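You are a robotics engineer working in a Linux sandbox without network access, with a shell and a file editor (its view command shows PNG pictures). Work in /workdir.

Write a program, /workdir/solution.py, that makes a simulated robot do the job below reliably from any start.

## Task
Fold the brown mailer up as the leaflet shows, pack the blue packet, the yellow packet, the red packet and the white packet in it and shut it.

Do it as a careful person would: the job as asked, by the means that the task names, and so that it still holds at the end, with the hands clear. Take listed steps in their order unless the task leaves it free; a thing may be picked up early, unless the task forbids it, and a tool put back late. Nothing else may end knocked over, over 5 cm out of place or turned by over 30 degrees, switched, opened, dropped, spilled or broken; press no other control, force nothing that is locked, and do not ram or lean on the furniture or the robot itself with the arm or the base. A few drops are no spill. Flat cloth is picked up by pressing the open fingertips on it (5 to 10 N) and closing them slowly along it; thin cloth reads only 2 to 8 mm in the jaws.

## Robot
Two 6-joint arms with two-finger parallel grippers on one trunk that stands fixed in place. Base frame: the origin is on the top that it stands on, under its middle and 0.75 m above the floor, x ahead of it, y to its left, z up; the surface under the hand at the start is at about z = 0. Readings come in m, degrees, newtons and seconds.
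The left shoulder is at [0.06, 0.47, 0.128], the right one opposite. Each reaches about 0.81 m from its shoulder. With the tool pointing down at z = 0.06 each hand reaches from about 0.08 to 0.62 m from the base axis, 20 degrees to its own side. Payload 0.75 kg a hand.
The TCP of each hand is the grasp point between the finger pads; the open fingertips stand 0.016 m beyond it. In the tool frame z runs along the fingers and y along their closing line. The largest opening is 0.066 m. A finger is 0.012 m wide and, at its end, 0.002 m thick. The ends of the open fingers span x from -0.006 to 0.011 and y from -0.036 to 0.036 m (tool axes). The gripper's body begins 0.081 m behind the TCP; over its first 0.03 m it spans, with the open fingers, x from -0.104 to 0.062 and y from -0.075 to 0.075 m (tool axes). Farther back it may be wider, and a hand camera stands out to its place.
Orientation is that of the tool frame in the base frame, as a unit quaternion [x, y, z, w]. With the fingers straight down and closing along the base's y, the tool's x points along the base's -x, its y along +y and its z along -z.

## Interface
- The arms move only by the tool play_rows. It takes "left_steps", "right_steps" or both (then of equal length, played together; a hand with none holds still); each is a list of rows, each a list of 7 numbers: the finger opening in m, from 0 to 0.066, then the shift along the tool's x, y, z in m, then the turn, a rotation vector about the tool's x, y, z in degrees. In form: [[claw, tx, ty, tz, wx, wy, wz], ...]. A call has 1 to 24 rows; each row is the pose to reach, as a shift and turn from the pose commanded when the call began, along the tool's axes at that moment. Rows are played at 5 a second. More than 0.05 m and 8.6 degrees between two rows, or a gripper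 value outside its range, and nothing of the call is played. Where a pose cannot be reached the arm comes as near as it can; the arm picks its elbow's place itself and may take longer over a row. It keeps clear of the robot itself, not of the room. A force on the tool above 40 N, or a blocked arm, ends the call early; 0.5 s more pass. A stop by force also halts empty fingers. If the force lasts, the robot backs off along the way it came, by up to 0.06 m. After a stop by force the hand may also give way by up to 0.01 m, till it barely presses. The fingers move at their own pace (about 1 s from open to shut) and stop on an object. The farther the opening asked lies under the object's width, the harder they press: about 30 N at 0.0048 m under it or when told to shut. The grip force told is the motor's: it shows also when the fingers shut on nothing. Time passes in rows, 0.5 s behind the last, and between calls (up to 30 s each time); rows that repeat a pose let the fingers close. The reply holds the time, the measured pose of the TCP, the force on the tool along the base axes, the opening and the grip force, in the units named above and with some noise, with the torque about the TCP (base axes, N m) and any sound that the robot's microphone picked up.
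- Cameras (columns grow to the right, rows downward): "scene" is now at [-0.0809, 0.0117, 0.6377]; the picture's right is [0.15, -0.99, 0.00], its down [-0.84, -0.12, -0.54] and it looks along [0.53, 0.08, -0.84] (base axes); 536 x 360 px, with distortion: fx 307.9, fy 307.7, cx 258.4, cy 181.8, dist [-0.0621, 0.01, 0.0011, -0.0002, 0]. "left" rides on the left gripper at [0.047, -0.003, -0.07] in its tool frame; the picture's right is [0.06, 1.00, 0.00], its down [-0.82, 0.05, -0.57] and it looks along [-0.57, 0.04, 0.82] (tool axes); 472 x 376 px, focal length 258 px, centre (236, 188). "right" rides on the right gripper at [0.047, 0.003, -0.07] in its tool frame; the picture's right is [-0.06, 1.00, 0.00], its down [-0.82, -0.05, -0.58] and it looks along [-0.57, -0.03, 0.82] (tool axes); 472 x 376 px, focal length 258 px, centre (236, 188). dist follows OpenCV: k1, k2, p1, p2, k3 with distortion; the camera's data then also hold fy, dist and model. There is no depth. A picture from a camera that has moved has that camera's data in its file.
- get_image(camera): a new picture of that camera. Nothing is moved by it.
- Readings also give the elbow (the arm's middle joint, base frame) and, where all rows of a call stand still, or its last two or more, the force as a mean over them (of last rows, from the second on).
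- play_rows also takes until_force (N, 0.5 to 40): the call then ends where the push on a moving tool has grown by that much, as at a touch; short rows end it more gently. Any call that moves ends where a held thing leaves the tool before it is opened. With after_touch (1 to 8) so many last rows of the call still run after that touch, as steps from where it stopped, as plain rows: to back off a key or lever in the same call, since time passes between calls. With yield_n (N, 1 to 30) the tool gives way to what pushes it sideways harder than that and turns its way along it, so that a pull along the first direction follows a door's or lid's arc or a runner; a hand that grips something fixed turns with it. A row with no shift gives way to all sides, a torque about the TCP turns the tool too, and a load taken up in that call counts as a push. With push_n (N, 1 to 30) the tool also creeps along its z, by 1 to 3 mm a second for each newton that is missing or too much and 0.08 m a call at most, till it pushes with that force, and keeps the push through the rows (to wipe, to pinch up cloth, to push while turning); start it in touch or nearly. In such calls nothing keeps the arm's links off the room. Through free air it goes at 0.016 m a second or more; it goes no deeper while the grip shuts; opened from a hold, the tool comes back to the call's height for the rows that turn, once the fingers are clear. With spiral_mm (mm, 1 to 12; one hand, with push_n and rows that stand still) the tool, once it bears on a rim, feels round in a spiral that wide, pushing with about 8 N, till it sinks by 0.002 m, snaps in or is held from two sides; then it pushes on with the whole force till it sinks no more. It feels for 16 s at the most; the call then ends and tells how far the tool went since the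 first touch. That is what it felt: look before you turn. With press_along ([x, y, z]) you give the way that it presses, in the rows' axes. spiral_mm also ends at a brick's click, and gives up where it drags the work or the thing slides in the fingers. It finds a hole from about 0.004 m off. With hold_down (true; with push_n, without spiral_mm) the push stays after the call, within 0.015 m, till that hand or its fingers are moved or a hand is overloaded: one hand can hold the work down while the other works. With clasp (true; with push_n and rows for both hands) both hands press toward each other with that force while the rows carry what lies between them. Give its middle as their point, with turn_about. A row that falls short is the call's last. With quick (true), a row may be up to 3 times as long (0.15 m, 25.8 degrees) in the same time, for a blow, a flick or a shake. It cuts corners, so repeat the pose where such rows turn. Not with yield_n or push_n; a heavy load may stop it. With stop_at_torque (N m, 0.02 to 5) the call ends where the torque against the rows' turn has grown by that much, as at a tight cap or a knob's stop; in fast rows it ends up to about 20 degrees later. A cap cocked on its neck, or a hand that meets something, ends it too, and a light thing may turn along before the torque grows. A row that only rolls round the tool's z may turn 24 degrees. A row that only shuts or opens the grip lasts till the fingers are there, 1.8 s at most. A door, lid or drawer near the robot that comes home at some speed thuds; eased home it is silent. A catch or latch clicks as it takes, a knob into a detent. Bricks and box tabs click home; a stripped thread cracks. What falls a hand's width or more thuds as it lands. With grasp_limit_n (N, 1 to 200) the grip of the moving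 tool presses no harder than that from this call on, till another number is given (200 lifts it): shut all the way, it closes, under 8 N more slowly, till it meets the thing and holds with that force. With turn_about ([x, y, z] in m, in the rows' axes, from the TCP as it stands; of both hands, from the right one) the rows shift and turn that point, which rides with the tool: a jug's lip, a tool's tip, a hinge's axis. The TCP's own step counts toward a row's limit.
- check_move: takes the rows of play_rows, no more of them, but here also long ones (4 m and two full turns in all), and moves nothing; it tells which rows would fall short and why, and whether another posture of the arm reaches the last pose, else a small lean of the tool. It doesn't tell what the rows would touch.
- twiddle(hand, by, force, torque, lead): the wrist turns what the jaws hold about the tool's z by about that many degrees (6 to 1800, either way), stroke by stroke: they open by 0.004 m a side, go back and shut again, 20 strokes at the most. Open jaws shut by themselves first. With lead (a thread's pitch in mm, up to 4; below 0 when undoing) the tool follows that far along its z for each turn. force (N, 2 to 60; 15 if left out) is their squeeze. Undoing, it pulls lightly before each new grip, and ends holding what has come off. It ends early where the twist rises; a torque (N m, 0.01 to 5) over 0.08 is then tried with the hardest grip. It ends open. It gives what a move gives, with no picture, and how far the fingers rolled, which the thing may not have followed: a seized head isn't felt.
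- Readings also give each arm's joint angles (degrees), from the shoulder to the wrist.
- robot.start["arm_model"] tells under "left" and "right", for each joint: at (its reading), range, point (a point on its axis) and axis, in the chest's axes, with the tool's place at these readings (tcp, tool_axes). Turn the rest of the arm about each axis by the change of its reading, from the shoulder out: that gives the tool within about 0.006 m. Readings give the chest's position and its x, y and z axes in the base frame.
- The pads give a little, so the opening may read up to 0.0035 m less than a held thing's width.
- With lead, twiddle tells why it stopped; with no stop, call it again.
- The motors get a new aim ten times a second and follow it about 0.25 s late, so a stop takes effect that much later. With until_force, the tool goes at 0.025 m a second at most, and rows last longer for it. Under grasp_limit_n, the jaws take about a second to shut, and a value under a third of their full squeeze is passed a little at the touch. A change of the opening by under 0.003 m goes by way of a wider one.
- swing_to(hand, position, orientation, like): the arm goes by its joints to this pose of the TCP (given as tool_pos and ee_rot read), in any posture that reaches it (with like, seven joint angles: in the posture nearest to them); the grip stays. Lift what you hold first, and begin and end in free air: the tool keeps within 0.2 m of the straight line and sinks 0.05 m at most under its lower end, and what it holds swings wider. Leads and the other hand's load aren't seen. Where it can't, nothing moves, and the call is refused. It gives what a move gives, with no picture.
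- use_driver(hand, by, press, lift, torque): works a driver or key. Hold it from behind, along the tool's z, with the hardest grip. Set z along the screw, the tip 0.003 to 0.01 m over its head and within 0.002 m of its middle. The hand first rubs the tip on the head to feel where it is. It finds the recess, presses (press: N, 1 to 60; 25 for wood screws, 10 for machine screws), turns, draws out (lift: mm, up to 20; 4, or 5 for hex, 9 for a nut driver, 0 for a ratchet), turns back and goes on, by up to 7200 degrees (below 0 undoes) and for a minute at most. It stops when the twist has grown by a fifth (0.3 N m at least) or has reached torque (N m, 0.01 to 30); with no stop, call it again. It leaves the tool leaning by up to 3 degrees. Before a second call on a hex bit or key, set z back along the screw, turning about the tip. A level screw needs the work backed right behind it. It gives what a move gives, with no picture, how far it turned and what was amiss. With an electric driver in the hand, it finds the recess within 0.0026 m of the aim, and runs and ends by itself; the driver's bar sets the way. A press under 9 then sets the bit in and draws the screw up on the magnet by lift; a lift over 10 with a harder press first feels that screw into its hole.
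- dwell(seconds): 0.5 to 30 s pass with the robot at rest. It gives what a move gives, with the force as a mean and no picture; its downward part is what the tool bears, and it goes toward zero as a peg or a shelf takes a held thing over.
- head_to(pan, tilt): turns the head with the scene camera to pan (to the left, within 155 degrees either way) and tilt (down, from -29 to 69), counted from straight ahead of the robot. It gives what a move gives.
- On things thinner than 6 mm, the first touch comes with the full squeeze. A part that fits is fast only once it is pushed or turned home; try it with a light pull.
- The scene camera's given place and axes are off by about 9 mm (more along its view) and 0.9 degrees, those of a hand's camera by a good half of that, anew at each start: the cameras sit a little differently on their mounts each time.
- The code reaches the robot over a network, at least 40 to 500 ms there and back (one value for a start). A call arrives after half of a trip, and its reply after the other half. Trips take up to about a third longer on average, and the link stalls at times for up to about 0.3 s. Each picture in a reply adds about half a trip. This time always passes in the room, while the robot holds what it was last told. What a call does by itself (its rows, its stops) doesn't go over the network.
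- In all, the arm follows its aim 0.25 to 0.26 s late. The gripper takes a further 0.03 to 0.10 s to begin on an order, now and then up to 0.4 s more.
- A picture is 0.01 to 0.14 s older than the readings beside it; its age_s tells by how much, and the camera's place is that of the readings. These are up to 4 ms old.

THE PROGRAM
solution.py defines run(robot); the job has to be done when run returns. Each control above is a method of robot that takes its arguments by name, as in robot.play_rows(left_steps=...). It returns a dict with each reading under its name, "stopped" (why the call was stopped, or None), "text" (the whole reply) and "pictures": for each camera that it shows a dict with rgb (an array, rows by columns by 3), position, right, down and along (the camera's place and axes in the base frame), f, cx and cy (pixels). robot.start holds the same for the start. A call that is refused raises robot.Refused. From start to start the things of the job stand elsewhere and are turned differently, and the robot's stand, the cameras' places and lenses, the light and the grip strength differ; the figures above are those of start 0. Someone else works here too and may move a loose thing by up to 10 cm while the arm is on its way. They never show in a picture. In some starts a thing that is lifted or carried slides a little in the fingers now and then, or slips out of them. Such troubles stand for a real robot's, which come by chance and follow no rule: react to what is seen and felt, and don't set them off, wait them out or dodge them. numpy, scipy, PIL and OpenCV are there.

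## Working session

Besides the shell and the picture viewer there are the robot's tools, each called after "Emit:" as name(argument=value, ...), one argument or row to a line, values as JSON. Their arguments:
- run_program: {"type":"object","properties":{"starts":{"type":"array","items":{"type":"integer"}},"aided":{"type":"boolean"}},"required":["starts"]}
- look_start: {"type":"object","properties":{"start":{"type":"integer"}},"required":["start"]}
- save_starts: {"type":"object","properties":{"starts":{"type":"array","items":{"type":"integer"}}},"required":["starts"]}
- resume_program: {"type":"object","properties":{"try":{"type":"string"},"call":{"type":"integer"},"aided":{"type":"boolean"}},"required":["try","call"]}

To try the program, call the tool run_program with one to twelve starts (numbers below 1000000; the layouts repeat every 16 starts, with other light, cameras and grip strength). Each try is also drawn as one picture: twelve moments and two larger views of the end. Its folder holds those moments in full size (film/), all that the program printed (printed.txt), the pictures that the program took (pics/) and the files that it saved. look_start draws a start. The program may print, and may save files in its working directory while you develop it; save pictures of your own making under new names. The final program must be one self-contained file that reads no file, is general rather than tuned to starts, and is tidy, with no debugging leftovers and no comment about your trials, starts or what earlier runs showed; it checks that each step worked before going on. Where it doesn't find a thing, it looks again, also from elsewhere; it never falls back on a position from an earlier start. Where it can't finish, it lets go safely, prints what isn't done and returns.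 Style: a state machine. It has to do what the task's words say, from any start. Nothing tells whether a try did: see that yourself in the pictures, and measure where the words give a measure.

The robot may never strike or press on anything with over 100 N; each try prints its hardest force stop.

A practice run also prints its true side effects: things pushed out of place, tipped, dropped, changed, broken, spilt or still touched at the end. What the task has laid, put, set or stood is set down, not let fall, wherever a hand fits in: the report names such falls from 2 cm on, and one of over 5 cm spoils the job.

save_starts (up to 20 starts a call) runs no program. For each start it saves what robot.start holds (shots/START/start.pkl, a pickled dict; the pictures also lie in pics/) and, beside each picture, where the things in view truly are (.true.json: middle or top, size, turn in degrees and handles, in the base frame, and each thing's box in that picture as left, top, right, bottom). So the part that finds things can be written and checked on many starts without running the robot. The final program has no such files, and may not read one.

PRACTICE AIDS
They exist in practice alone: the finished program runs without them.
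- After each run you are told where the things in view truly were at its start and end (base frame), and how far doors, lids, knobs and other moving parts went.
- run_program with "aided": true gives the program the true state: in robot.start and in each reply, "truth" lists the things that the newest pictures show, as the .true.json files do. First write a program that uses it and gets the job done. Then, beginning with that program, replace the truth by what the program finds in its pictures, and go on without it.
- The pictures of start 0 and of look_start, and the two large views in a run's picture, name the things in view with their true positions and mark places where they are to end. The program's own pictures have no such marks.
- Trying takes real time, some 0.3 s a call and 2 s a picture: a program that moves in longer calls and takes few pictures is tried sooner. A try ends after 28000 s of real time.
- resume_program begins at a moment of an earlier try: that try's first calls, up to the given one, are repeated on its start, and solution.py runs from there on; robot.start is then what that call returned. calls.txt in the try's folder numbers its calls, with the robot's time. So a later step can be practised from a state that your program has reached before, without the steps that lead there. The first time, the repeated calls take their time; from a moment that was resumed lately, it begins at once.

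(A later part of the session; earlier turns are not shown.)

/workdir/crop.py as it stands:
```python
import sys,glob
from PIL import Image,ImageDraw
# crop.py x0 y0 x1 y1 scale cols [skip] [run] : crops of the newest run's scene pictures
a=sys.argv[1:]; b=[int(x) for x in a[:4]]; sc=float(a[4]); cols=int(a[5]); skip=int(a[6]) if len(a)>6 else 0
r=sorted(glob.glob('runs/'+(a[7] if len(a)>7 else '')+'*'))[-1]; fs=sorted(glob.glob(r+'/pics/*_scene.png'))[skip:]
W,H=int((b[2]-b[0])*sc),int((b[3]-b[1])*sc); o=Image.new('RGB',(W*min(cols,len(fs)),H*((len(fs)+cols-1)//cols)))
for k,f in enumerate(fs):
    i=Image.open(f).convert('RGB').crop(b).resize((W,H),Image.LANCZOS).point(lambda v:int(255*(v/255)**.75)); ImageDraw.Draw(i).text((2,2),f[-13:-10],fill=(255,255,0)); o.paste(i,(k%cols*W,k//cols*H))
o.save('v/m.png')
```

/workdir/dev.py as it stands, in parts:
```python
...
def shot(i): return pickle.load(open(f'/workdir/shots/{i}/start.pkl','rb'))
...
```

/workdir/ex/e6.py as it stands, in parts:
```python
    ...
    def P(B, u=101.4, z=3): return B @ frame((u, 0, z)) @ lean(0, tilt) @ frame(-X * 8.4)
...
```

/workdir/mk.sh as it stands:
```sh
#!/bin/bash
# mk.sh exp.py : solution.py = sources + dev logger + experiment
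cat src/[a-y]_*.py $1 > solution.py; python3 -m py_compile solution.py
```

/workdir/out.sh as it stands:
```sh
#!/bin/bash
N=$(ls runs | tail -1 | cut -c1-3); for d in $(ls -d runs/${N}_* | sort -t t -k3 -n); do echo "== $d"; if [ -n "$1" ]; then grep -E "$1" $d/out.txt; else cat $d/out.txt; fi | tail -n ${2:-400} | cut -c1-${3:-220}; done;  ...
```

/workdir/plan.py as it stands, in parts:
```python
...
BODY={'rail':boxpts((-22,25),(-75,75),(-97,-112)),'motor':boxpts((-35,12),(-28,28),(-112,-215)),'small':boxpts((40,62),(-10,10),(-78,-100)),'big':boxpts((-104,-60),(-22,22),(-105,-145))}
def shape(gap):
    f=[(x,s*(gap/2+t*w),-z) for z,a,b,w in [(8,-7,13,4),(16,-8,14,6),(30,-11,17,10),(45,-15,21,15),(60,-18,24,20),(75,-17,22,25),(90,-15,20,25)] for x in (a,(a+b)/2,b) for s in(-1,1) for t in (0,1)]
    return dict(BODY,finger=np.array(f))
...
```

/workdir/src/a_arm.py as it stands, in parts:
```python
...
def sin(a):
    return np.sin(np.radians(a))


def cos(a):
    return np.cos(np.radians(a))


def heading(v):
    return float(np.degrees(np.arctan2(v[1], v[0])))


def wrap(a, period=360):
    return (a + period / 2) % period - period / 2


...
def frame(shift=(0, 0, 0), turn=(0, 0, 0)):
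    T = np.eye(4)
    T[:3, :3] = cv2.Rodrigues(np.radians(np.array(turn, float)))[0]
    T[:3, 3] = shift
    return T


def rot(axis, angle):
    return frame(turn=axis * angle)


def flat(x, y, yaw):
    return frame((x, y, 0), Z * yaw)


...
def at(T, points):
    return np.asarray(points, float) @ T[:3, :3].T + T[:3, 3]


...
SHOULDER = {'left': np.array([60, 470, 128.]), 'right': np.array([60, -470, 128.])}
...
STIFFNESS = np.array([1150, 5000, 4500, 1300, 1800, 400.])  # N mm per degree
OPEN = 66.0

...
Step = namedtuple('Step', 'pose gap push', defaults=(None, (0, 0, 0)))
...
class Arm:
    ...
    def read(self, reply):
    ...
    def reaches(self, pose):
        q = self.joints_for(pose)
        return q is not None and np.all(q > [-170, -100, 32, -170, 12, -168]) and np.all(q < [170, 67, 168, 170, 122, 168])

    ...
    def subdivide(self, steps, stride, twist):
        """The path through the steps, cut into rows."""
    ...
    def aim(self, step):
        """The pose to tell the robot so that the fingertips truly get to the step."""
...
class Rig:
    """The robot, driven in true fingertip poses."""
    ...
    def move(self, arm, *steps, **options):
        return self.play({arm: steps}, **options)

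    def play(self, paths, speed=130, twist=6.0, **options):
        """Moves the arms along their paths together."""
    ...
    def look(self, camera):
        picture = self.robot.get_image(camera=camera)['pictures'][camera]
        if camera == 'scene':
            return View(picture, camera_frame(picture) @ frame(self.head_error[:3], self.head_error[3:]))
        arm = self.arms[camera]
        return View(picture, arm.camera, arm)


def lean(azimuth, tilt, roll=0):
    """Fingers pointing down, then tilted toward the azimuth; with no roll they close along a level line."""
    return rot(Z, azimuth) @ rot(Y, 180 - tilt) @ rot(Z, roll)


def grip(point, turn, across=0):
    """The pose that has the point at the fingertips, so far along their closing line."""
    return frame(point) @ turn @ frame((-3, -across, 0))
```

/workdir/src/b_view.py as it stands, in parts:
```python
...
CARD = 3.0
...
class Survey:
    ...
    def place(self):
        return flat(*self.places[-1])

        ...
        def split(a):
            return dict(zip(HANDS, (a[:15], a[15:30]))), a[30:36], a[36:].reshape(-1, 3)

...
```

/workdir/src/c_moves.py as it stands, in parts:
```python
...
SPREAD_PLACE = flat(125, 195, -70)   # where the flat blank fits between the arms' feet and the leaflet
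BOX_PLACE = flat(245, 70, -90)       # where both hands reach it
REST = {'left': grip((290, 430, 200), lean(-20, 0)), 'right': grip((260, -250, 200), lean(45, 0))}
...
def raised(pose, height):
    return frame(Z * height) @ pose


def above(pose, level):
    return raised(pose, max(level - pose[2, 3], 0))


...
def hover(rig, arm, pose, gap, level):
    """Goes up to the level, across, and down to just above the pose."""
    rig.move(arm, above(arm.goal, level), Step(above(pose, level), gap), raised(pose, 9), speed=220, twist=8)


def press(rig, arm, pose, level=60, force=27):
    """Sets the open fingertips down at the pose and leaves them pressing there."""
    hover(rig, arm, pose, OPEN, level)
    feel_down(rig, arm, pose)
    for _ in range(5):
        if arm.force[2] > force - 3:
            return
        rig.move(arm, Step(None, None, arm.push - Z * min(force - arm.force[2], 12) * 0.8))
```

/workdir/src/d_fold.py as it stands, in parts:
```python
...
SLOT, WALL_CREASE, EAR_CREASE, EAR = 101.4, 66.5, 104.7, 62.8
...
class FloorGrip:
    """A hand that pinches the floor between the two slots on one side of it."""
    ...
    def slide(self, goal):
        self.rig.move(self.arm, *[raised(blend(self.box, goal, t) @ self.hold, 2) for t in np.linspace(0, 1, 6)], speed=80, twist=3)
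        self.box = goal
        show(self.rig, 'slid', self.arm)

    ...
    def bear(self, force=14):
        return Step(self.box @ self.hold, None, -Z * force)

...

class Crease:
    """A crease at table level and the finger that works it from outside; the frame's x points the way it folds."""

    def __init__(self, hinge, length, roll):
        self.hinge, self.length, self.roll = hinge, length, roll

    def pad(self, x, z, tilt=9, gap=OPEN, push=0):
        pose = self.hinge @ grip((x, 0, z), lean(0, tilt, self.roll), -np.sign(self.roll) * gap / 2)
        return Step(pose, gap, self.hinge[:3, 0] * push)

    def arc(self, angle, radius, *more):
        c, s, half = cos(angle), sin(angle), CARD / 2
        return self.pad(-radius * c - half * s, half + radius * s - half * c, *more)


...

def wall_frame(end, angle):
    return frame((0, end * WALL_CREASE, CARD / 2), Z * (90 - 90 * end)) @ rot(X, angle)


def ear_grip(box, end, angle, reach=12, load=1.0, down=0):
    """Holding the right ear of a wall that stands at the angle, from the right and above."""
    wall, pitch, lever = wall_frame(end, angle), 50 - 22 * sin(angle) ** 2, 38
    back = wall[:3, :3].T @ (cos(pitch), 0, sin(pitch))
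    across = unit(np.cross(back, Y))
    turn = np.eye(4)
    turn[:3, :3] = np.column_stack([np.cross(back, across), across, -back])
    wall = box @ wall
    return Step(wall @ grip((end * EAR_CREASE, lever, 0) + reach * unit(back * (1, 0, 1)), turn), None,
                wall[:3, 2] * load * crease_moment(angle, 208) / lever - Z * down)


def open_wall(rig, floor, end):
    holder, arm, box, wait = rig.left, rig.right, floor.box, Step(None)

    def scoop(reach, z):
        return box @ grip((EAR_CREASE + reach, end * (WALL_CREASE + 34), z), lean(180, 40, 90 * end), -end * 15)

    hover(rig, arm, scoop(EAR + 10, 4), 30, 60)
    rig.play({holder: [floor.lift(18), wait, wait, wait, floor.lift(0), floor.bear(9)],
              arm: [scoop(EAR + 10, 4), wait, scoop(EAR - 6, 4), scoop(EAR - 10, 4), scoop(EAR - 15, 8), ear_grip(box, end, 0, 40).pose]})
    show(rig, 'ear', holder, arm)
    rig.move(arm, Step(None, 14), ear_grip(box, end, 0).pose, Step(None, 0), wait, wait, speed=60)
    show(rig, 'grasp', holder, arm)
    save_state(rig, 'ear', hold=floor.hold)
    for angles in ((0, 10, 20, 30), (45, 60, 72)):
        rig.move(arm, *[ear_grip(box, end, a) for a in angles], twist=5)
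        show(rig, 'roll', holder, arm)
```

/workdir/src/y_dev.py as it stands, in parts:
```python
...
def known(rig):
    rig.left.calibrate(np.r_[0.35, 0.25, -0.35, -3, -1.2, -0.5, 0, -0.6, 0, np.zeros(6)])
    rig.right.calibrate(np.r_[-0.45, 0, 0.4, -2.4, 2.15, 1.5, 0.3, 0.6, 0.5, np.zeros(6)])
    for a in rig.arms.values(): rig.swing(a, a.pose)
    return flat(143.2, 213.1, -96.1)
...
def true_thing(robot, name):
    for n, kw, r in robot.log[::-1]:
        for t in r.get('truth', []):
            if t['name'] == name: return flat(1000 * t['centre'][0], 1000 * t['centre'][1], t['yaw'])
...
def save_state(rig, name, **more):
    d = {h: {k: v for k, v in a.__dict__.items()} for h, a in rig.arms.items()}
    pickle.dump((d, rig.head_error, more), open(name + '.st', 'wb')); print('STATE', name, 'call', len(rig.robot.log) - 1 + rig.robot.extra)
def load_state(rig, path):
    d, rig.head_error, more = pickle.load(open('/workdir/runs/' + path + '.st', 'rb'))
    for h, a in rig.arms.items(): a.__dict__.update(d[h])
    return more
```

```bash
cd /workdir
python3 - <<'E'
import re
s=open('src/c_moves.py').read()
s=s.replace('''    """Sets the open fingertips down at the pose and leaves them pressing there."""
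    hover(rig, arm, pose, OPEN, level)''','''    """Sets the shut fingertips down at the pose and leaves them pressing there."""
    hover(rig, arm, pose, SHUT, level)''')
s+='''

def withdraw(rig, arm, distance, gap=None):
    """Backs out along the fingers."""
    rig.move(arm, Step(None, gap), Step(None), arm.goal @ frame(-Z * distance))


def tool(side, point, azimuth, tilt, housing, across=0):
    """A pose at the mailer's right side or its mirror image: the fingers lean to the azimuth, and the gripper's
    large housing stands out toward the heading given for it."""
    mirror = 0 if side > 0 else 180
    return grip(np.multiply(point, (side, 1, 1)), lean(mirror + side * azimuth, tilt, side * (azimuth - housing)), side * across)
'''
open('src/c_moves.py','w').write(s)
s=open('src/a_arm.py').read()
s=s.replace("OPEN = 66.0","OPEN, SHUT = 66.0, 1.0")
open('src/a_arm.py','w').write(s)
s=open('src/d_fold.py').read()
s=s[:s.index('class Crease:')]+s[s.index('def wall_frame'):s.index('def open_wall')]
s+='''class FlapGrip:
    """A hand that holds the mailer by the top of its upright lid."""

    def __init__(self, rig, side, box, angle=90):
        self.rig, self.arm, self.box = rig, rig.right if side > 0 else rig.left, box
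        self.hold = wall_frame(1, angle) @ rot(X, -90) @ tool(side, (35, 0, 226), 180, 35, 180)
        rig.move(self.arm, above(self.arm.goal, 290), Step(box @ self.hold @ frame(-Z * 70), OPEN), box @ self.hold, speed=200, twist=8)
        rig.move(self.arm, Step(None, 0), Step(None), Step(None))
        show(rig, 'flap', self.arm)

    def lift(self, height):
        sag = frame((0, WALL_CREASE, height), -X * min(height, 6)) @ frame(-Y * WALL_CREASE)
        return Step(self.box @ sag @ self.hold)

    def carry(self, goal):
        up, self.box = self.lift(8), goal
        self.rig.move(self.arm, up, self.lift(8), self.lift(0), speed=90, twist=3)

    def release(self):
        self.rig.move(self.arm, Step(None, 40))
        withdraw(self.rig, self.arm, 70)


def take_ear(rig, lifter, end, height):
    arm, box, wait = rig.right, lifter.box, Step(None)

    def scoop(reach, z):
        return box @ grip((EAR_CREASE + reach, end * (WALL_CREASE + 34), z), lean(180, 40, 90 * end), -end * 15)

    hover(rig, arm, scoop(EAR + 10, 4), 30, 60)
    rig.play({lifter.arm: [lifter.lift(height), wait, wait, wait, lifter.lift(0)],
              arm: [scoop(EAR + 10, 4), wait, scoop(EAR - 6, 4), scoop(EAR - 10, 4), scoop(EAR - 15, 6)]})


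def grasp_ear(rig, box, end):
    rig.move(rig.right, ear_grip(box, end, 0, 40).pose, Step(None, 14), ear_grip(box, end, 0).pose, Step(None, 0), Step(None), Step(None), speed=60)
    show(rig, 'grasp', rig.right)


def roll_wall(rig, box, end, start, stop, **more):
    angles = np.linspace(start, stop, int(abs(stop - start) / 12) + 2)
    rig.move(rig.right, *[ear_grip(box, end, a, **more) for a in angles], twist=5)
    show(rig, 'roll', rig.right)


def let_ear_go(rig, box, end):
    roll_wall(rig, box, end, 170, 92, load=0)
    withdraw(rig, rig.right, 75, 24)
'''
open('src/d_fold.py','w').write(s)
s=open('src/y_dev.py').read()
s+='''def peek(rig, tag):
    rig.look('scene'); show(rig, tag); return true_box(rig.robot)
def true_box(robot):
    return true_thing(robot, 'brown mailer')
'''
open('src/y_dev.py','w').write(s)
E
cat > ex/e9.py <<'E'
def main(robot):
    rig = Rig(robot); L, R = rig.left, rig.right; box = known(rig); robot.head_to(pan=25, tilt=60)
    f = FloorGrip(rig, L, box, 1); f.slide(SPREAD_PLACE); box = f.box
    take_ear(rig, f, 1, 18); rig.move(L, f.bear(9)); grasp_ear(rig, box, 1)
    roll_wall(rig, box, 1, 0, 62); save_state(rig, 'half', hold=f.hold)
    roll_wall(rig, box, 1, 62, 45, load=0); f.release(); peek(rig, 'released')
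    press(rig, L, box @ tool(-1, (-35, -50, CARD), 110, 25, -90)); show(rig, 'hold', L)
    roll_wall(rig, box, 1, 45, 125, down=5); peek(rig, '125')
    rig.move(L, Step(None), box @ tool(-1, (-20, -130, 60), 110, 15, -90), box @ tool(-1, (130, -220, 150), 110, 0, -90))
    roll_wall(rig, box, 1, 125, 178, down=3); peek(rig, '178')
    let_ear_go(rig, box, 1); box = peek(rig, 'free'); save_state(rig, 'free', box=box)
    g = FlapGrip(rig, -1, box); g.carry(BOX_PLACE); peek(rig, 'carried'); save_state(rig, 'carried', hold=g.hold)
E
./mk.sh ex/e9.py; cat ex/e6.py | head -8
cat > dry.py <<'E'
# dry.py ex/eN.py : run an experiment against a fake rig, report joint ranges and clearances per call
import sys
exec(open('/workdir/plan.py').read()); exec(open('/workdir/src/y_dev.py').read())
import inspect
def pts(a,T,gap): return at(T,np.vstack(list(shape(gap).values())))
def fake_play(self, paths, speed=130, twist=6.0, **o):
    from scipy.spatial import cKDTree
    steps={a:a.subdivide(p,speed/5,twist) for a,p in paths.items()}; msg={}
    for k in range(max(map(len,steps.values()))):
        for a,p in steps.items():
            st=p[min(k,len(p)-1)]; q0=a.goal_q.copy(); a.aim(st); a.q=a.goal_q.copy(); a.width=max(st.gap,2.5); a.force=np.array([0,0,30.]); P=pts(a,st.pose,st.gap)
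            if not a.reaches(st.pose): msg[a.hand+' limit']=a.q.round()
            if np.abs(a.q-q0).max()>25: msg[a.hand+' jump']=a.q.round()
            for n,v,lim in (('pole',np.hypot(*P[:,:2].T).min(),60),('leaflet',(393+.45*P[:,2]-P[:,0]+1e3*(P[:,1]>185)+1e3*(P[:,2]>290)).min(),5),('low',min(at(st.pose,b)[:,2].min() for b in BODY.values()),12)):
                if v<lim: msg[a.hand+' '+n]=min(round(v),msg.get(a.hand+' '+n,99))
        d=cKDTree(pts(0,self.left.goal,self.left.gap)).query(pts(0,self.right.goal,self.right.gap))[0].min()
        if d<22: msg['hands']=min(round(d),msg.get('hands',99))
    if msg: print([(f.function,f.lineno) for f in inspect.stack()[1:-1] if f.function!='move'],msg)
Rig.play=fake_play
def fake_swing(self,a,p): a.aim(Step(p,a.gap,np.zeros(3))); a.q=a.goal_q.copy()
Rig.swing=fake_swing; Rig.look=lambda s,c:None
class FR:
    start=shot(0); last={}; log=[]
    def __getattr__(s,n): return lambda **k:None
def show(*a): pass
def save_state(*a,**k): pass
def peek(rig,tag): return inspect.stack()[1].frame.f_locals.get('box')
exec(open(sys.argv[1]).read()); main(FR())
E
python3 dry.py ex/e9.py
```

```text
def main(robot):
    rig = Rig(robot); B = known(rig); L, R = rig.left, rig.right; k = variant()
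    tilt, force, pinch = [(25, 8, 46), (35, 8, 46), (30, 8, 40), (15, 8, 46)][k]
    def P(B, u=101.4, z=3): return B @ frame((u, 0, z)) @ lean(0, tilt) @ frame(-X * 8.4)
    rig.move(L, P(B, 93, 80), P(B, 93, 10))
    print('feel', feel_down(rig, L, P(B, 93)))
    def say(tag, W):
        T = true_thing(robot, 'brown mailer'); print(tag, 'want', xyz(W), 'is', xyz(T), 'tip', at(inv(T), at(L.pose, X * 8.4)), L.force, round(L.width, 1))
[('roll_wall', 681), ('main', 5)] {'hands': 19}
[('roll_wall', 681), ('main', 6)] {'hands': 19}
[('hover', 558), ('press', 563), ('main', 7)] {'left pole': 53}
[('main', 9)] {'left pole': 54}
```

```bash
cd /workdir && cat > src/e_pack.py <<'E'


# ---------------------------------------------------------------- packets

PACKET = np.array([65, 42, 16.])


def packet_grip(arm, place):
    """Astride a packet's width, turned the way that suits the wrist and leaning out where it is far."""
    outward = place[:3, 3] - SHOULDER[arm.hand]
    along = heading(outward) + wrap(heading(place[:3, 0]) - heading(outward), 180)
    tilt = np.clip((np.hypot(*outward[:2]) - 500) / 4, 0, 30)
    return grip(place[:3, 3] + 4 * Z, lean(along, tilt))


def pick(rig, arm, place):
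    pose = packet_grip(arm, place)
    hover(rig, arm, raised(pose, 20), OPEN, 110)
    rig.move(arm, pose, Step(None, 34), Step(None), Step(None), raised(pose, 40))


def put(rig, arm, place):
    pose = packet_grip(arm, place)
    hover(rig, arm, pose, None, 110)
    rig.move(arm, pose, Step(None, 54), Step(None), raised(pose, 80))
E
cat >> src/y_dev.py <<'E'
def park0(rig):
    for a, b in ((flat(277, -32, -87), flat(380, -280, -87)), (flat(112, -126, -33), flat(190, -310, 0))):
        pick(rig, rig.right, a); put(rig, rig.right, b)
    rig.move(rig.right, REST['right'])
E
sed -i 's/robot.head_to(pan=25, tilt=60)/robot.head_to(pan=25, tilt=60); park0(rig); save_state(rig, "parked")/' ex/e9.py; ./mk.sh ex/e9.py; python3 dry.py ex/e9.py
```

```text
[('hover', 558), ('put', 711), ('park0', 58), ('main', 2)] {'right leaflet': -14}
[('put', 712), ('park0', 58), ('main', 2)] {'right leaflet': -18}
[('roll_wall', 681), ('main', 5)] {'hands': 19}
[('roll_wall', 681), ('main', 6)] {'hands': 19}
[('hover', 558), ('press', 563), ('main', 7)] {'left pole': 53}
[('main', 9)] {'left pole': 54}
```

Emit:
run_program(
  starts=[0],
  aided=true,
)

```text
start 0: the program ran to its end; ended at 80 s after 36 calls; force stops 1, the hardest at 40 N; side effects: sample box right back ear is still touched; sample box does not stay where it was left; picture: runs/029_start0/film.png
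truly, at the start (base frame, m): brown mailer middle [0.141, 0.218, 0.002], turned -96.0 degrees; blue packet middle [0.536, 0.188, 0.008], turned -158.0 degrees; brown mailer inside top [0.145, 0.217, 0.003], turned -96.0 degrees; yellow packet middle [0.277, -0.032, 0.008], turned -87.0 degrees; red packet middle [0.482, 0.345, 0.008], turned 49.0 degrees; white packet middle [0.112, -0.126, 0.008], turned -33.0 degrees; leaflet middle [0.494, -0.56, 0.133], turned -90.0 degrees; large grey hook middle [0.301, -0.376, 0.005], turned -10.0 degrees; brown mailer left back ear middle [0.251, 0.342, 0.002], turned to 0.0 degrees (shut 90.0, open 0.0); brown mailer left lid wing middle [0.348, 0.319, 0.002], turned to 0.0 degrees (shut 90.0, open 0.0); brown mailer left wall top middle [0.158, 0.392, 0.002], turned to 0.0 degrees (shut 90.0, open 0.0); brown mailer left outer wall middle [0.155, 0.357, 0.002], turned to 0.0 degrees (shut 90.0, open 0.0); brown mailer left inner wall middle [0.162, 0.426, 0.002], turned to 0.0 degrees (shut 90.0, open 0.0); white neck cover middle [0.275, -0.26, 0.007], turned -78.0 degrees; brown mailer back wall middle [0.239, 0.208, 0.002], turned to -0.0 degrees (shut 90.0, open 0.0); brown mailer lid middle [0.335, 0.199, 0.002], turned to -0.0 degrees (shut 90.0, open 0.0)
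truly, at the end (base frame, m): brown mailer middle [0.098, 0.194, 0.004], turned -64.0 degrees; blue packet middle [0.536, 0.188, 0.008], turned -158.0 degrees; red packet middle [0.482, 0.345, 0.008], turned 49.0 degrees; white packet middle [0.196, -0.307, 0.016], turned 180.0 degrees; brown mailer right back ear middle [0.201, 0.102, 0.036], turned to -43.2 degrees (shut 90.0, open 0.0); brown mailer right outer wall middle [0.158, 0.068, 0.002], turned to 1.0 degrees (shut 90.0, open 0.0); brown mailer right wall top middle [0.173, 0.036, 0.002], turned to 0.0 degrees (shut 90.0, open 0.0); brown mailer right lid wing middle [0.114, 0.067, 0.075], turned to 0.2 degrees (shut 90.0, open 0.0); brown mailer right inner wall middle [0.188, 0.005, 0.002], turned to 0.0 degrees (shut 90.0, open 0.0); brown mailer back wall middle [0.134, 0.211, 0.022], turned to 145.1 degrees (shut 90.0, open 0.0); brown mailer right front ear middle [0.069, 0.03, 0.002], turned to 0.9 degrees (shut 90.0, open 0.0); brown mailer lid middle [0.063, 0.176, 0.077], turned to 0.1 degrees (shut 90.0, open 0.0); brown mailer tuck flap middle [-0.005, 0.142, 0.129], turned to -0.0 degrees (shut 90.0, open 0.0); brown mailer left lid wing middle [0.01, 0.284, 0.079], turned to 0.7 degrees (shut 90.0, open 0.0); brown mailer left front ear middle [-0.048, 0.273, 0.006], turned to 0.8 degrees (shut 90.0, open 0.0); brown mailer front wall middle [0.009, 0.151, 0.003], turned to 0.2 degrees (shut 90.0, open 0.0)
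truly, parts that move: brown mailer left back ear turns from 90 (shut) to 0 (open) degrees: 0 at the start, 0 to 0 on the way, 0 at the end; brown mailer left lid wing turns from 90 (shut) to 0 (open) degrees: 0 at the start, 0 to 0.7 on the way, 0.7 at the end; brown mailer left wall top turns from 90 (shut) to 0 (open) degrees: 0 at the start, 0 to 0 on the way, 0 at the end; brown mailer left outer wall turns from 90 (shut) to 0 (open) degrees: 0 at the start, 0 to 0 on the way, 0 at the end; brown mailer left inner wall turns from 90 (shut) to 0 (open) degrees: 0 at the start, 0 to 0 on the way, 0 at the end; brown mailer back wall turns from 90 (shut) to 0 (open) degrees: -0 at the start, -0.1 to 145.1 on the way, 145.1 at the end; brown mailer lid turns from 90 (shut) to 0 (open) degrees: -0 at the start, -0.1 to 0.1 on the way, 0.1 at the end; brown mailer right back ear turns from 90 (shut) to 0 (open) degrees: 0 at the start, -43.2 to 50.7 on the way, -43.2 at the end
```

```bash
cd /workdir && ./out.sh; python3 crop.py 100 40 460 360 0.9 3 1
```

```text
== runs/029_start0
STATE parked call 13
18 pinch l e[ 3.2  0.3 -2.1] F[-0.7  5.5  9. ] w41.4 M140,204,2/-94/0
19 slid l e[-0.8  0.4 -2.1] F[-1.2  9.8  2.7] w41.1 M124,196,2/-70/0
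23 grasp r e[ 4.7 -3.6 -0.9] F[-10.4 -24.9   6.2] w1.9 M124,194,2/-70/0 rbe=50.7
24 roll r e[ 5.8 -3.7  0.8] F[ 9.1  4.4 -5.8] w2.2 M124,194,2/-70/0 bw=56.1 rbe=18.1
STATE half call 24
25 roll r e[ 5.5 -4.  -0. ] F[ -6.5 -18.1   6.4] w2.2 M124,194,2/-70/0 bw=40.9 rbe=29.8
27 released M123,195,2/-69/0 bw=41.4 rbe=30
32 hold l e[ 0.2 -0.4  1.7] F[-2.6 -1.  27.6] w0.0 M123,195,2/-69/0 bw=41.6 lfe=0.9 rbe=30.1
33 roll r e[-0.5 -2.8  2.2] F[ 6.4 -3.4  5.2] w1.9 M123,195,2/-69/0 bw=124.7 rbe=-21.9
34 125 M123,195,2/-69/0 bw=124.8 lfe=0.9 rbe=-22.1
STOP 36 stopped in row 14 (right hand): the force on the tool passed its limit at 40 N (the readings are from after the stop); the commanded pose is now the measured one
EXC Trouble('stopped in row 14 (right hand): the force on the tool passed its limit at 40 N (the readings are from after the stop); the commanded pose is now the measured one') [('main', 781), ('roll_wall', 681), ('move'
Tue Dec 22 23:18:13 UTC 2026
```

View /workdir/runs/029_start0/film.png

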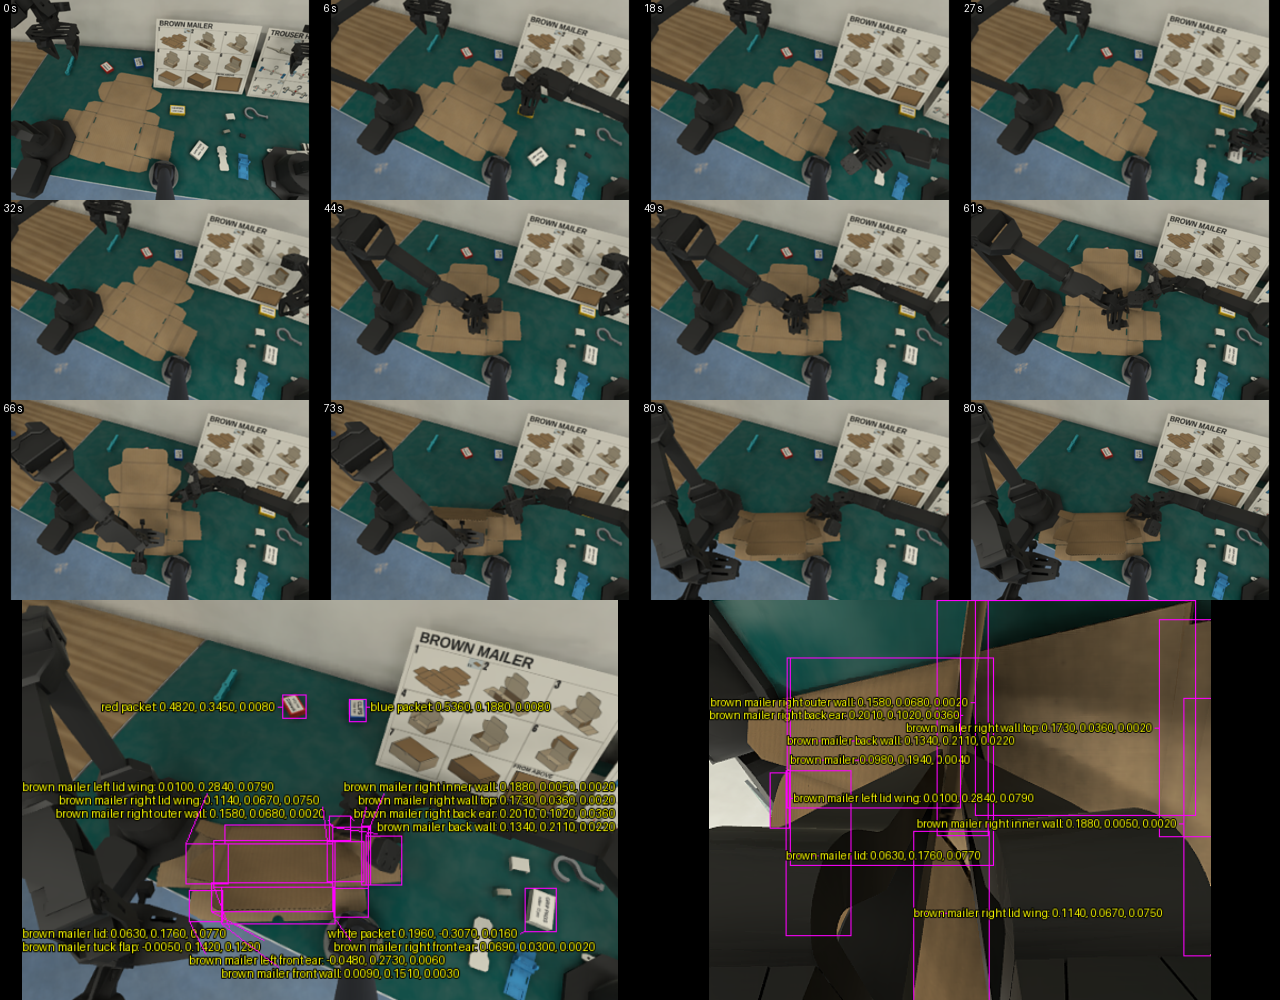

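```bash
cd /workdir
cat > ex/e10.py <<'E'
def main(robot):
    rig = Rig(robot); L, R = rig.left, rig.right; st = load_state(rig, '029_start0/half')
    f = FloorGrip.__new__(FloorGrip); f.rig, f.arm, f.box, f.hold = rig, L, SPREAD_PLACE, st['hold']; box = f.box
    roll_wall(rig, box, 1, 62, 45, load=0); f.release()
    press(rig, L, box @ tool(-1, (-40, -115, CARD), 80, 45, 170)); show(rig, 'hold', L)
    roll_wall(rig, box, 1, 45, 146, down=6); peek(rig, '145')
    let_ear_go(rig, box, 1); withdraw(rig, L, 60); rig.move(R, REST['right']); box = peek(rig, 'free'); save_state(rig, 'free', box=box)
    g = FlapGrip(rig, -1, box, 73); g.carry(BOX_PLACE); box = peek(rig, 'carried'); save_state(rig, 'carried', hold=g.hold)
    take_ear(rig, g, -1, 22); g.release(); box = peek(rig, 'scooped')
    press(rig, L, box @ tool(-1, (-10, 15, CARD), 0, 25, -110)); grasp_ear(rig, box, -1)
    roll_wall(rig, box, -1, 0, 60); roll_wall(rig, box, -1, 60, 146, down=6); peek(rig, '145'); let_ear_go(rig, box, -1)
    box = peek(rig, 'walls'); save_state(rig, 'walls', box=box)
E
sed -i 's/roll_wall(rig, box, end, 170, 92, load=0)/roll_wall(rig, box, end, 140, 76, load=0)/' src/d_fold.py
cat >> src/d_fold.py <<'E'


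def hand_at(rig, side):
    return rig.right if side > 0 else rig.left


def hold_floor(rig, box, side):
    press(rig, hand_at(rig, side), box @ tool(side, (40, -6, CARD), 180, 20, -90), 110, 22)


def fold_ear(rig, box, side, end, wall):
    def stylus(angle, height=24):
        reach = np.array([EAR_CREASE, height, 0]) + 44 * np.array([cos(angle), 0, sin(angle)]) + 6 * np.array([sin(angle), 0, -cos(angle)])
        azimuth = np.interp(angle, (0, 90, 145), (205, 170, 120))
        return box @ tool(side, at(wall_frame(1, wall), reach) * (1, end, 1), end * azimuth, *((33, 15) if end > 0 else (22, -100)))

    arm = hand_at(rig, side)
    start = stylus(-25)
    rig.move(arm, above(arm.goal, 110), Step(start @ frame(-Z * 100), SHUT), start, speed=200, twist=8)
    rig.move(arm, *[stylus(a) for a in np.linspace(0, 150, 11)]); show(rig, 'ear', arm)
    rig.move(arm, *[stylus(a) for a in (125, 100, 75)], stylus(55), stylus(55) @ frame(-Z * 85))


def flap_finger(box, side, u, z, tilt, gap):
    """The hand at a side wall, placed by the tip of its upper finger."""
    return Step(box @ tool(side, (u, -4, z), 180, tilt, -90, -gap / 2), gap)


def get_under_side(rig, lifter, side):
    arm, box, wait = hand_at(rig, side), lifter.box, Step(None)
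    outside, under = (flap_finger(box, side, u, 6, 40, SHUT) for u in (254, 228))
    hover(rig, arm, outside.pose, SHUT, 110)
    rig.play({lifter.arm: [lifter.lift(28), wait, wait, wait, wait, lifter.lift(0)], arm: [outside, wait, wait, under]})


ROLL_OVER = [(205, 36, 42, SHUT), (165, 72, 50, 20), (120, 94, 55, 55), (80, 88, 55, 55), (70, 70, 30, 48), (70, 52, 0, 42),
             (80, 36, 0, 32), (92, 27, 0, 19)]
E
python3 - <<'E'
s=open('/workdir/dry.py').read()
s=s.replace("def peek(rig,tag): return inspect.stack()[1].frame.f_locals.get('box')","def peek(rig,tag): return BOX_PLACE if tag=='carried' else inspect.stack()[1].frame.f_locals.get('box')")
open('/workdir/dry.py','w').write(s)
E
./mk.sh ex/e10.py; python3 dry.py ex/e10.py
```

```text
[('roll_wall', 681), ('main', 4)] {'hands': 18}
[('release', 621), ('main', 4)] {'hands': 19}
[('hover', 558), ('press', 563), ('main', 5)] {'left pole': 1}
[('feel_down', 546), ('press', 564), ('main', 5)] {'left pole': 2}
[('withdraw', 573), ('main', 7)] {'left pole': 2}
[('__init__', 646), ('main', 8)] {'left pole': 4, 'left limit': array([-112.,   17.,   61.,   36.,  128.,  -37.])}
[('hover', 558), ('take_ear', 669), ('main', 9)] {'right limit': array([ 71.,   1., 141.,  98.,  10., 158.]), 'right jump': array([ 71.,   1., 141.,  98.,  10., 158.])}
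[('take_ear', 670), ('main', 9)] {'right limit': array([ 73.,   6., 136., 101.,   9., 156.])}
[('grasp_ear', 675), ('main', 10)] {'right limit': array([ 75.,  11., 131.,  99.,   7., 161.]), 'right jump': array([ 75.,   7., 133.,  86.,   8., 173.]), 'hands': 14}
[('roll_wall', 681), ('main', 11)] {'right limit': array([ 73.,   8., 134., 119.,  12., 161.]), 'hands': 14}
[('roll_wall', 681), ('main', 11)] {'right limit': array([  65.,   12.,  140.,  144.,   35., -172.]), 'right jump': array([  66.,   11.,  140.,  144.,   33., -179.]), 'hands': 13}
[('roll_wall', 681), ('let_ear_go', 686), ('main', 11)] {'hands': 13, 'right limit': array([  66.,   11.,  140.,  144.,   34., -178.])}
[('withdraw', 573), ('let_ear_go', 687), ('main', 11)] {'right limit': array([  61.,    1.,  147.,  135.,   34., -171.])}
```

```bash
cd /workdir && sed -i 's/(-40, -115, CARD), 80, 45, 170/(-40, -115, CARD), 118, 45, 28/; s/(-10, 15, CARD), 0, 25, -110/(-25, 15, CARD), 180, 25, -90/' ex/e10.py
sed -i 's/wall_frame(end, angle), 50 - 22 \* sin(angle) \*\* 2, 38/wall_frame(end, angle), 50 - 22 * sin(angle) ** 2 if end > 0 else 64, 38/; s/lean(180, 40, 90 \* end)/lean(180, 33 + 7 * end, 90 * end)/' src/d_fold.py
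sed -i 's/withdraw(rig, L, 60); rig.move/withdraw(rig, L, 40); rig.move(L, box @ tool(-1, (150, -120, 130), 150, 30, 100)); rig.move/' ex/e10.py
./mk.sh ex/e10.py; python3 dry.py ex/e10.py
```

```text
[('roll_wall', 681), ('main', 4)] {'hands': 18}
[('release', 621), ('main', 4)] {'hands': 19}
[('hover', 558), ('press', 563), ('main', 5)] {'left limit': array([-116.,    8.,  127.,   61.,   62.,  169.]), 'left jump': array([-114.,    7.,  129.,   64.,   59.,  176.])}
[('main', 7)] {'left limit': array([-147.,  -22.,  136.,   33.,   80., -172.]), 'left jump': array([-145.,  -18.,  136.,   35.,   78., -177.])}
[('__init__', 646), ('main', 8)] {'left jump': array([-26., -54., 125., -25.,  86.,  13.])}
```

```bash
cd /workdir && python3 - <<'E'
s=open('src/d_fold.py').read()
s=s.replace("/ lever - Z * down)","/ lever - down * (wall[:3, 1] if angle > 90 else Z))")
open('src/d_fold.py','w').write(s)
s=open('ex/e10.py').read().split('\n')
s[4:7]=['''    press(rig, L, box @ tool(-1, (-35, -50, CARD), 110, 25, -70))
    roll_wall(rig, box, 1, 45, 125, down=8)
    rig.move(L, Step(None), box @ tool(-1, (-10, -125, 60), 110, 15, -70), box @ tool(-1, (130, -220, 150), 110, 0, -90))
    roll_wall(rig, box, 1, 125, 146, down=8); peek(rig, '145')
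    let_ear_go(rig, box, 1); rig.move(R, REST['right']); box = peek(rig, 'free'); save_state(rig, 'free', box=box)''']
open('ex/e10.py','w').write('\n'.join(s))
E
./mk.sh ex/e10.py; python3 dry.py ex/e10.py
```

```text
[('roll_wall', 681), ('main', 4)] {'hands': 18}
[('release', 621), ('main', 4)] {'hands': 19}
[('hover', 558), ('press', 563), ('main', 5)] {'left pole': 59}
```

Emit:
resume_program(
  try="029_start0",
  call=24,
  aided=true,
)

```text
start 0: the program ran to its end; ended at 109 s after 25 calls; force stops 1, the hardest at 40 N; side effects: sample box right front ear is still touched; sample box flap is still touched; picture: runs/030_start0/film.png
truly, at the start (base frame, m): brown mailer middle [0.141, 0.218, 0.002], turned -96.0 degrees; blue packet middle [0.536, 0.188, 0.008], turned -158.0 degrees; brown mailer inside top [0.145, 0.217, 0.003], turned -96.0 degrees; yellow packet middle [0.277, -0.032, 0.008], turned -87.0 degrees; red packet middle [0.482, 0.345, 0.008], turned 49.0 degrees; white packet middle [0.112, -0.126, 0.008], turned -33.0 degrees; leaflet middle [0.494, -0.56, 0.133], turned -90.0 degrees; large grey hook middle [0.301, -0.376, 0.005], turned -10.0 degrees; brown mailer left back ear middle [0.251, 0.342, 0.002], turned to 0.0 degrees (shut 90.0, open 0.0); brown mailer left lid wing middle [0.348, 0.319, 0.002], turned to 0.0 degrees (shut 90.0, open 0.0); brown mailer left wall top middle [0.158, 0.392, 0.002], turned to 0.0 degrees (shut 90.0, open 0.0); brown mailer left outer wall middle [0.155, 0.357, 0.002], turned to 0.0 degrees (shut 90.0, open 0.0); brown mailer left inner wall middle [0.162, 0.426, 0.002], turned to 0.0 degrees (shut 90.0, open 0.0); white neck cover middle [0.275, -0.26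, 0.007], turned -78.0 degrees; brown mailer back wall middle [0.239, 0.208, 0.002], turned to -0.0 degrees (shut 90.0, open 0.0); brown mailer lid middle [0.335, 0.199, 0.002], turned to -0.0 degrees (shut 90.0, open 0.0)
truly, at the end (base frame, m): brown mailer middle [0.258, 0.071, 0.013], turned -90.0 degrees; brown mailer inside top [0.262, 0.071, 0.015], turned -90.0 degrees; yellow packet middle [0.385, -0.276, 0.008], turned -88.0 degrees; red packet middle [0.482, 0.345, 0.008], turned 49.0 degrees; white packet middle [0.196, -0.307, 0.016], turned 180.0 degrees; brown mailer right front ear middle [0.162, -0.064, 0.005], turned to 1.2 degrees (shut 90.0, open 0.0); brown mailer tuck flap middle [0.4, 0.071, 0.227], turned to -2.3 degrees (shut 90.0, open 0.0); brown mailer right wall top middle [0.259, -0.104, 0.013], turned to 0.2 degrees (shut 90.0, open 0.0); brown mailer right outer wall middle [0.259, -0.069, 0.013], turned to 0.1 degrees (shut 90.0, open 0.0); brown mailer lid middle [0.367, 0.071, 0.14], turned to -0.5 degrees (shut 90.0, open 0.0); brown mailer right inner wall middle [0.259, -0.138, 0.013], turned to 0.0 degrees (shut 90.0, open 0.0); brown mailer left lid wing middle [0.368, 0.191, 0.141], turned to 0.7 degrees (shut 90.0, open 0.0); white hanger lever middle [0.094, -0.216, 0.004], turned -85.0 degrees; wide steel spring middle [0.2, -0.235, 0.01], turned -70.0 degrees; brown mailer front wall middle [0.161, 0.071, 0.004], turned to 1.0 degrees (shut 90.0, open 0.0); brown mailer right back ear middle [0.335, -0.064, 0.048], turned to -0.1 degrees (shut 90.0, open 0.0)
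truly, parts that move: brown mailer left back ear turns from 90 (shut) to 0 (open) degrees: 0 at the start, -1.3 to 0 on the way, -1.3 at the end; brown mailer left lid wing turns from 90 (shut) to 0 (open) degrees: 0 at the start, 0 to 0.7 on the way, 0.7 at the end; brown mailer left wall top turns from 90 (shut) to 0 (open) degrees: 0 at the start, 0 to 0.2 on the way, 0.2 at the end; brown mailer left outer wall turns from 90 (shut) to 0 (open) degrees: 0 at the start, 0 to 0 on the way, 0 at the end; brown mailer left inner wall turns from 90 (shut) to 0 (open) degrees: 0 at the start, 0 to 0.2 on the way, 0.2 at the end; brown mailer back wall turns from 90 (shut) to 0 (open) degrees: -0 at the start, -0.1 to 139 on the way, 73.8 at the end; brown mailer lid turns from 90 (shut) to 0 (open) degrees: -0 at the start, -0.5 to -0 on the way, -0.5 at the end; brown mailer right back ear turns from 90 (shut) to 0 (open) degrees: 0 at the start, -35.2 to 50.7 on the way, -0.1 at the end
```

```bash
cd /workdir && ./out.sh; python3 crop.py 140 40 500 360 0.9 3 0
```

```text
== runs/030_start0
1 roll r e[ 5.2 -4.1  0. ] F[ -7.8 -20.6   6. ] w1.9 M124,194,2/-70/0 bw=41.2 rbe=29.8
8 roll r e[ 0.5 -2.3  2.9] F[ -1.1 -13.1   9.3] w1.9 M123,195,2/-69/0 bw=123 lfe=0.9 rbe=-21.9
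10 roll r e[ 3.4 -0.9  4.3] F[-3.6 -7.   6.7] w2.2 M119,193,3/-66/1 bw=138.9 rbe=-35.2 row=0.6
11 145 M119,193,3/-66/1 bw=139 llw=0.7 rbe=-35.2 row=0.6
12 roll r e[1.8 1.3 2.2] F[-5.5 -9.5  5.8] w1.9 M119,195,7/-66/3 bw=76.4 fw=1.1 lfe=0.9 rbe=11 rfe=2.6 row=2.8
15 free M118,194,2/-68/0 fw=1.1 lfe=0.8
STATE free call 19
17 flap l e[-1.6  1.2 -1.2] F[-0.2  1.6  3.8] w1.9 M118,193,2/-68/0 bw=73.3 lbe=-1.3 llw=0.7
19 carried M248,68,2/-90/0 bw=73.8 lbe=-1.3 llw=0.7 tf=-0.7
STATE carried call 23
STOP 21 stopped in row 5 (right hand): the force on the tool passed its limit at 40 N (the readings are from after the stop); the commanded pose is now the measured one
EXC Trouble('stopped in row 5 (right hand): the force on the tool passed its limit at 40 N (the readings are from after the stop); the commanded pose is now the measured one') [('main', 819), ('take_ear', 670), ('play', 
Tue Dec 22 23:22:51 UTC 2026
```

```bash
cd /workdir && python3 - <<'E'
s=open('src/d_fold.py').read()
s=s.replace('''        sag = frame((0, WALL_CREASE, height), -X * min(height, 6)) @ frame(-Y * WALL_CREASE)
        return Step(self.box @ sag @ self.hold)''','''        point = self.hold[:3, 3]
        return Step(self.box @ frame(point + Z * height, -X * min(height, 12)) @ frame(-point) @ self.hold)''')
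s=s.replace('''    hover(rig, arm, scoop(EAR + 10, 4), 30, 60)
    rig.play({lifter.arm: [lifter.lift(height), wait, wait, wait, lifter.lift(0)],
              arm: [scoop(EAR + 10, 4), wait, scoop(EAR - 6, 4), scoop(EAR - 10, 4), scoop(EAR - 15, 6)]})''','''    low = height / 3
    hover(rig, arm, scoop(EAR + 10, low), 30, 60)
    rig.play({lifter.arm: [lifter.lift(height)], arm: [scoop(EAR + 10, low)]}); show(rig, 'lifted', arm)
    rig.move(arm, scoop(EAR - 14, low))
    rig.move(lifter.arm, lifter.lift(0))''')
s=s.replace("flap_finger(box, side, u, 6, 40, SHUT)","flap_finger(box, side, u, 10, 40, SHUT)")
s=s.replace('''    rig.play({lifter.arm: [lifter.lift(28), wait, wait, wait, wait, lifter.lift(0)], arm: [outside, wait, wait, under]})''','''    rig.play({lifter.arm: [lifter.lift(30)], arm: [outside]}); show(rig, 'lifted', arm)
    rig.move(arm, under)
    rig.move(lifter.arm, lifter.lift(0))''')
open('src/d_fold.py','w').write(s)
E
grep -n "" runs/030_start0/calls.txt | sed -n '1,6p;22,26p' | cut -c1-100
cat > ex/e11.py <<'E'
def main(robot):
    rig = Rig(robot); L, R = rig.left, rig.right; st = load_state(rig, '030_start0/carried')
    g = FlapGrip.__new__(FlapGrip); g.rig, g.arm, g.box, g.hold = rig, L, BOX_PLACE, st['hold']; box = g.box
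    take_ear(rig, g, -1, 28); g.release(); box = peek(rig, 'scooped')
    press(rig, L, box @ tool(-1, (-25, 15, CARD), 180, 25, -90)); grasp_ear(rig, box, -1)
    roll_wall(rig, box, -1, 0, 60); roll_wall(rig, box, -1, 60, 152, down=6); peek(rig, '145'); let_ear_go(rig, box, -1)
    box = peek(rig, 'walls'); save_state(rig, 'walls', box=box)
    for side in (1, -1):
        hold_floor(rig, box, -side)
        for end in (1, -1): fold_ear(rig, box, side, end, 73); peek(rig, 'ear')
        a = hand_at(rig, -side); withdraw(rig, a, 110); rig.move(a, box @ tool(-side, (200, 0, 120), 180, 20, -90))
    box = peek(rig, 'ears'); save_state(rig, 'ears', box=box)
E
./mk.sh ex/e11.py; python3 dry.py ex/e11.py
```

```text
1:1 0.8 s swing_to
2:2 1.5 s swing_to
3:3 2.8 s head_to
4:4 6.5 s play_rows
5:5 9.8 s play_rows
6:6 12.8 s play_rows
22:22 49.3 s play_rows
23:23 52.5 s play_rows
24:24 56.4 s play_rows
25:25 57.5 s dwell
26:26 57.5 s get_image
[('fold_ear', 708), ('main', 10)] {'right limit': array([ 47.,   3., 115.,  41.,  44., 176.]), 'right jump': array([ 47.,   3., 115.,  41.,  44., 176.]), 'right leaflet': -12}
[('fold_ear', 709), ('main', 10)] {'right limit': array([ 73.,  24.,  98., -35.,  35., 172.])}
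[('fold_ear', 710), ('main', 10)] {'right limit': array([ 71.,  21., 103., -31.,  29., 169.])}
[('fold_ear', 708), ('main', 10)] {'right limit': array([  63.,   -8.,  125.,   16.,   31., -179.]), 'right jump': array([  63.,   -8.,  125.,   16.,   31., -179.])}
[('fold_ear', 709), ('main', 10)] {'hands': 20}
[('fold_ear', 708), ('main', 10)] {'left limit': array([ -28.,  -18.,  131.,  -23.,   59., -171.]), 'left jump': array([ -28.,  -18.,  131.,  -23.,   59., -171.])}
[('fold_ear', 709), ('main', 10)] {'left jump': array([ -56.,   -2.,  137.,   10.,   13., -136.]), 'left limit': array([ -64.,    4.,  130.,   50.,   26., -178.])}
[('fold_ear', 710), ('main', 10)] {'left limit': array([ -61.,    1.,  133.,   42.,   20., -170.]), 'left jump': array([-50.,  -3., 138., -26.,  16., -98.])}
[('fold_ear', 708), ('main', 10)] {'left limit': array([-50., -34., 146., -14.,  44., 176.]), 'left jump': array([-50., -34., 146., -14.,  44., 176.])}
[('fold_ear', 709), ('main', 10)] {'hands': 20}
```

```bash
cd /workdir && python3 - <<'E'
s=open('src/d_fold.py').read()
s=s.replace('''        azimuth = np.interp(angle, (0, 90, 145), (205, 170, 120))
        return box @ tool(side, at(wall_frame(1, wall), reach) * (1, end, 1), end * azimuth, *((33, 15) if end > 0 else (22, -100)))''','''        azimuth, tilt = (np.interp(angle, (10, 70, 145), values) for values in ((178, 165, 110), (30 + 10 * end, 18, 15)))
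        return box @ tool(side, at(wall_frame(1, wall), reach) * (1, end, 1), end * azimuth, tilt, -95)''')
open('src/d_fold.py','w').write(s)
s=open('src/y_dev.py').read()
s=s.replace("pickle.dump((d, rig.head_error, more), open(name + '.st', 'wb')); print('STATE', name, 'call', len(rig.robot.log) - 1 + rig.robot.extra)","more['call'] = len(rig.robot.log) - 1 + rig.robot.extra; pickle.dump((d, rig.head_error, more), open(name + '.st', 'wb')); print('STATE', name, 'call', more['call'])")
s=s.replace("    return more\n","    rig.robot.extra += more.get('call', 47)\n    return more\n")
open('src/y_dev.py','w').write(s)
E
./mk.sh ex/e11.py; python3 dry.py ex/e11.py
```

```text
Traceback (most recent call last):
  File "/workdir/dry.py", line 28, in <module>
    exec(open(sys.argv[1]).read()); main(FR())
                                    ~~~~^^^^^^
  File "<string>", line 2, in main
  File "<string>", line 51, in load_state
TypeError: unsupported operand type(s) for +=: 'function' and 'int'
```

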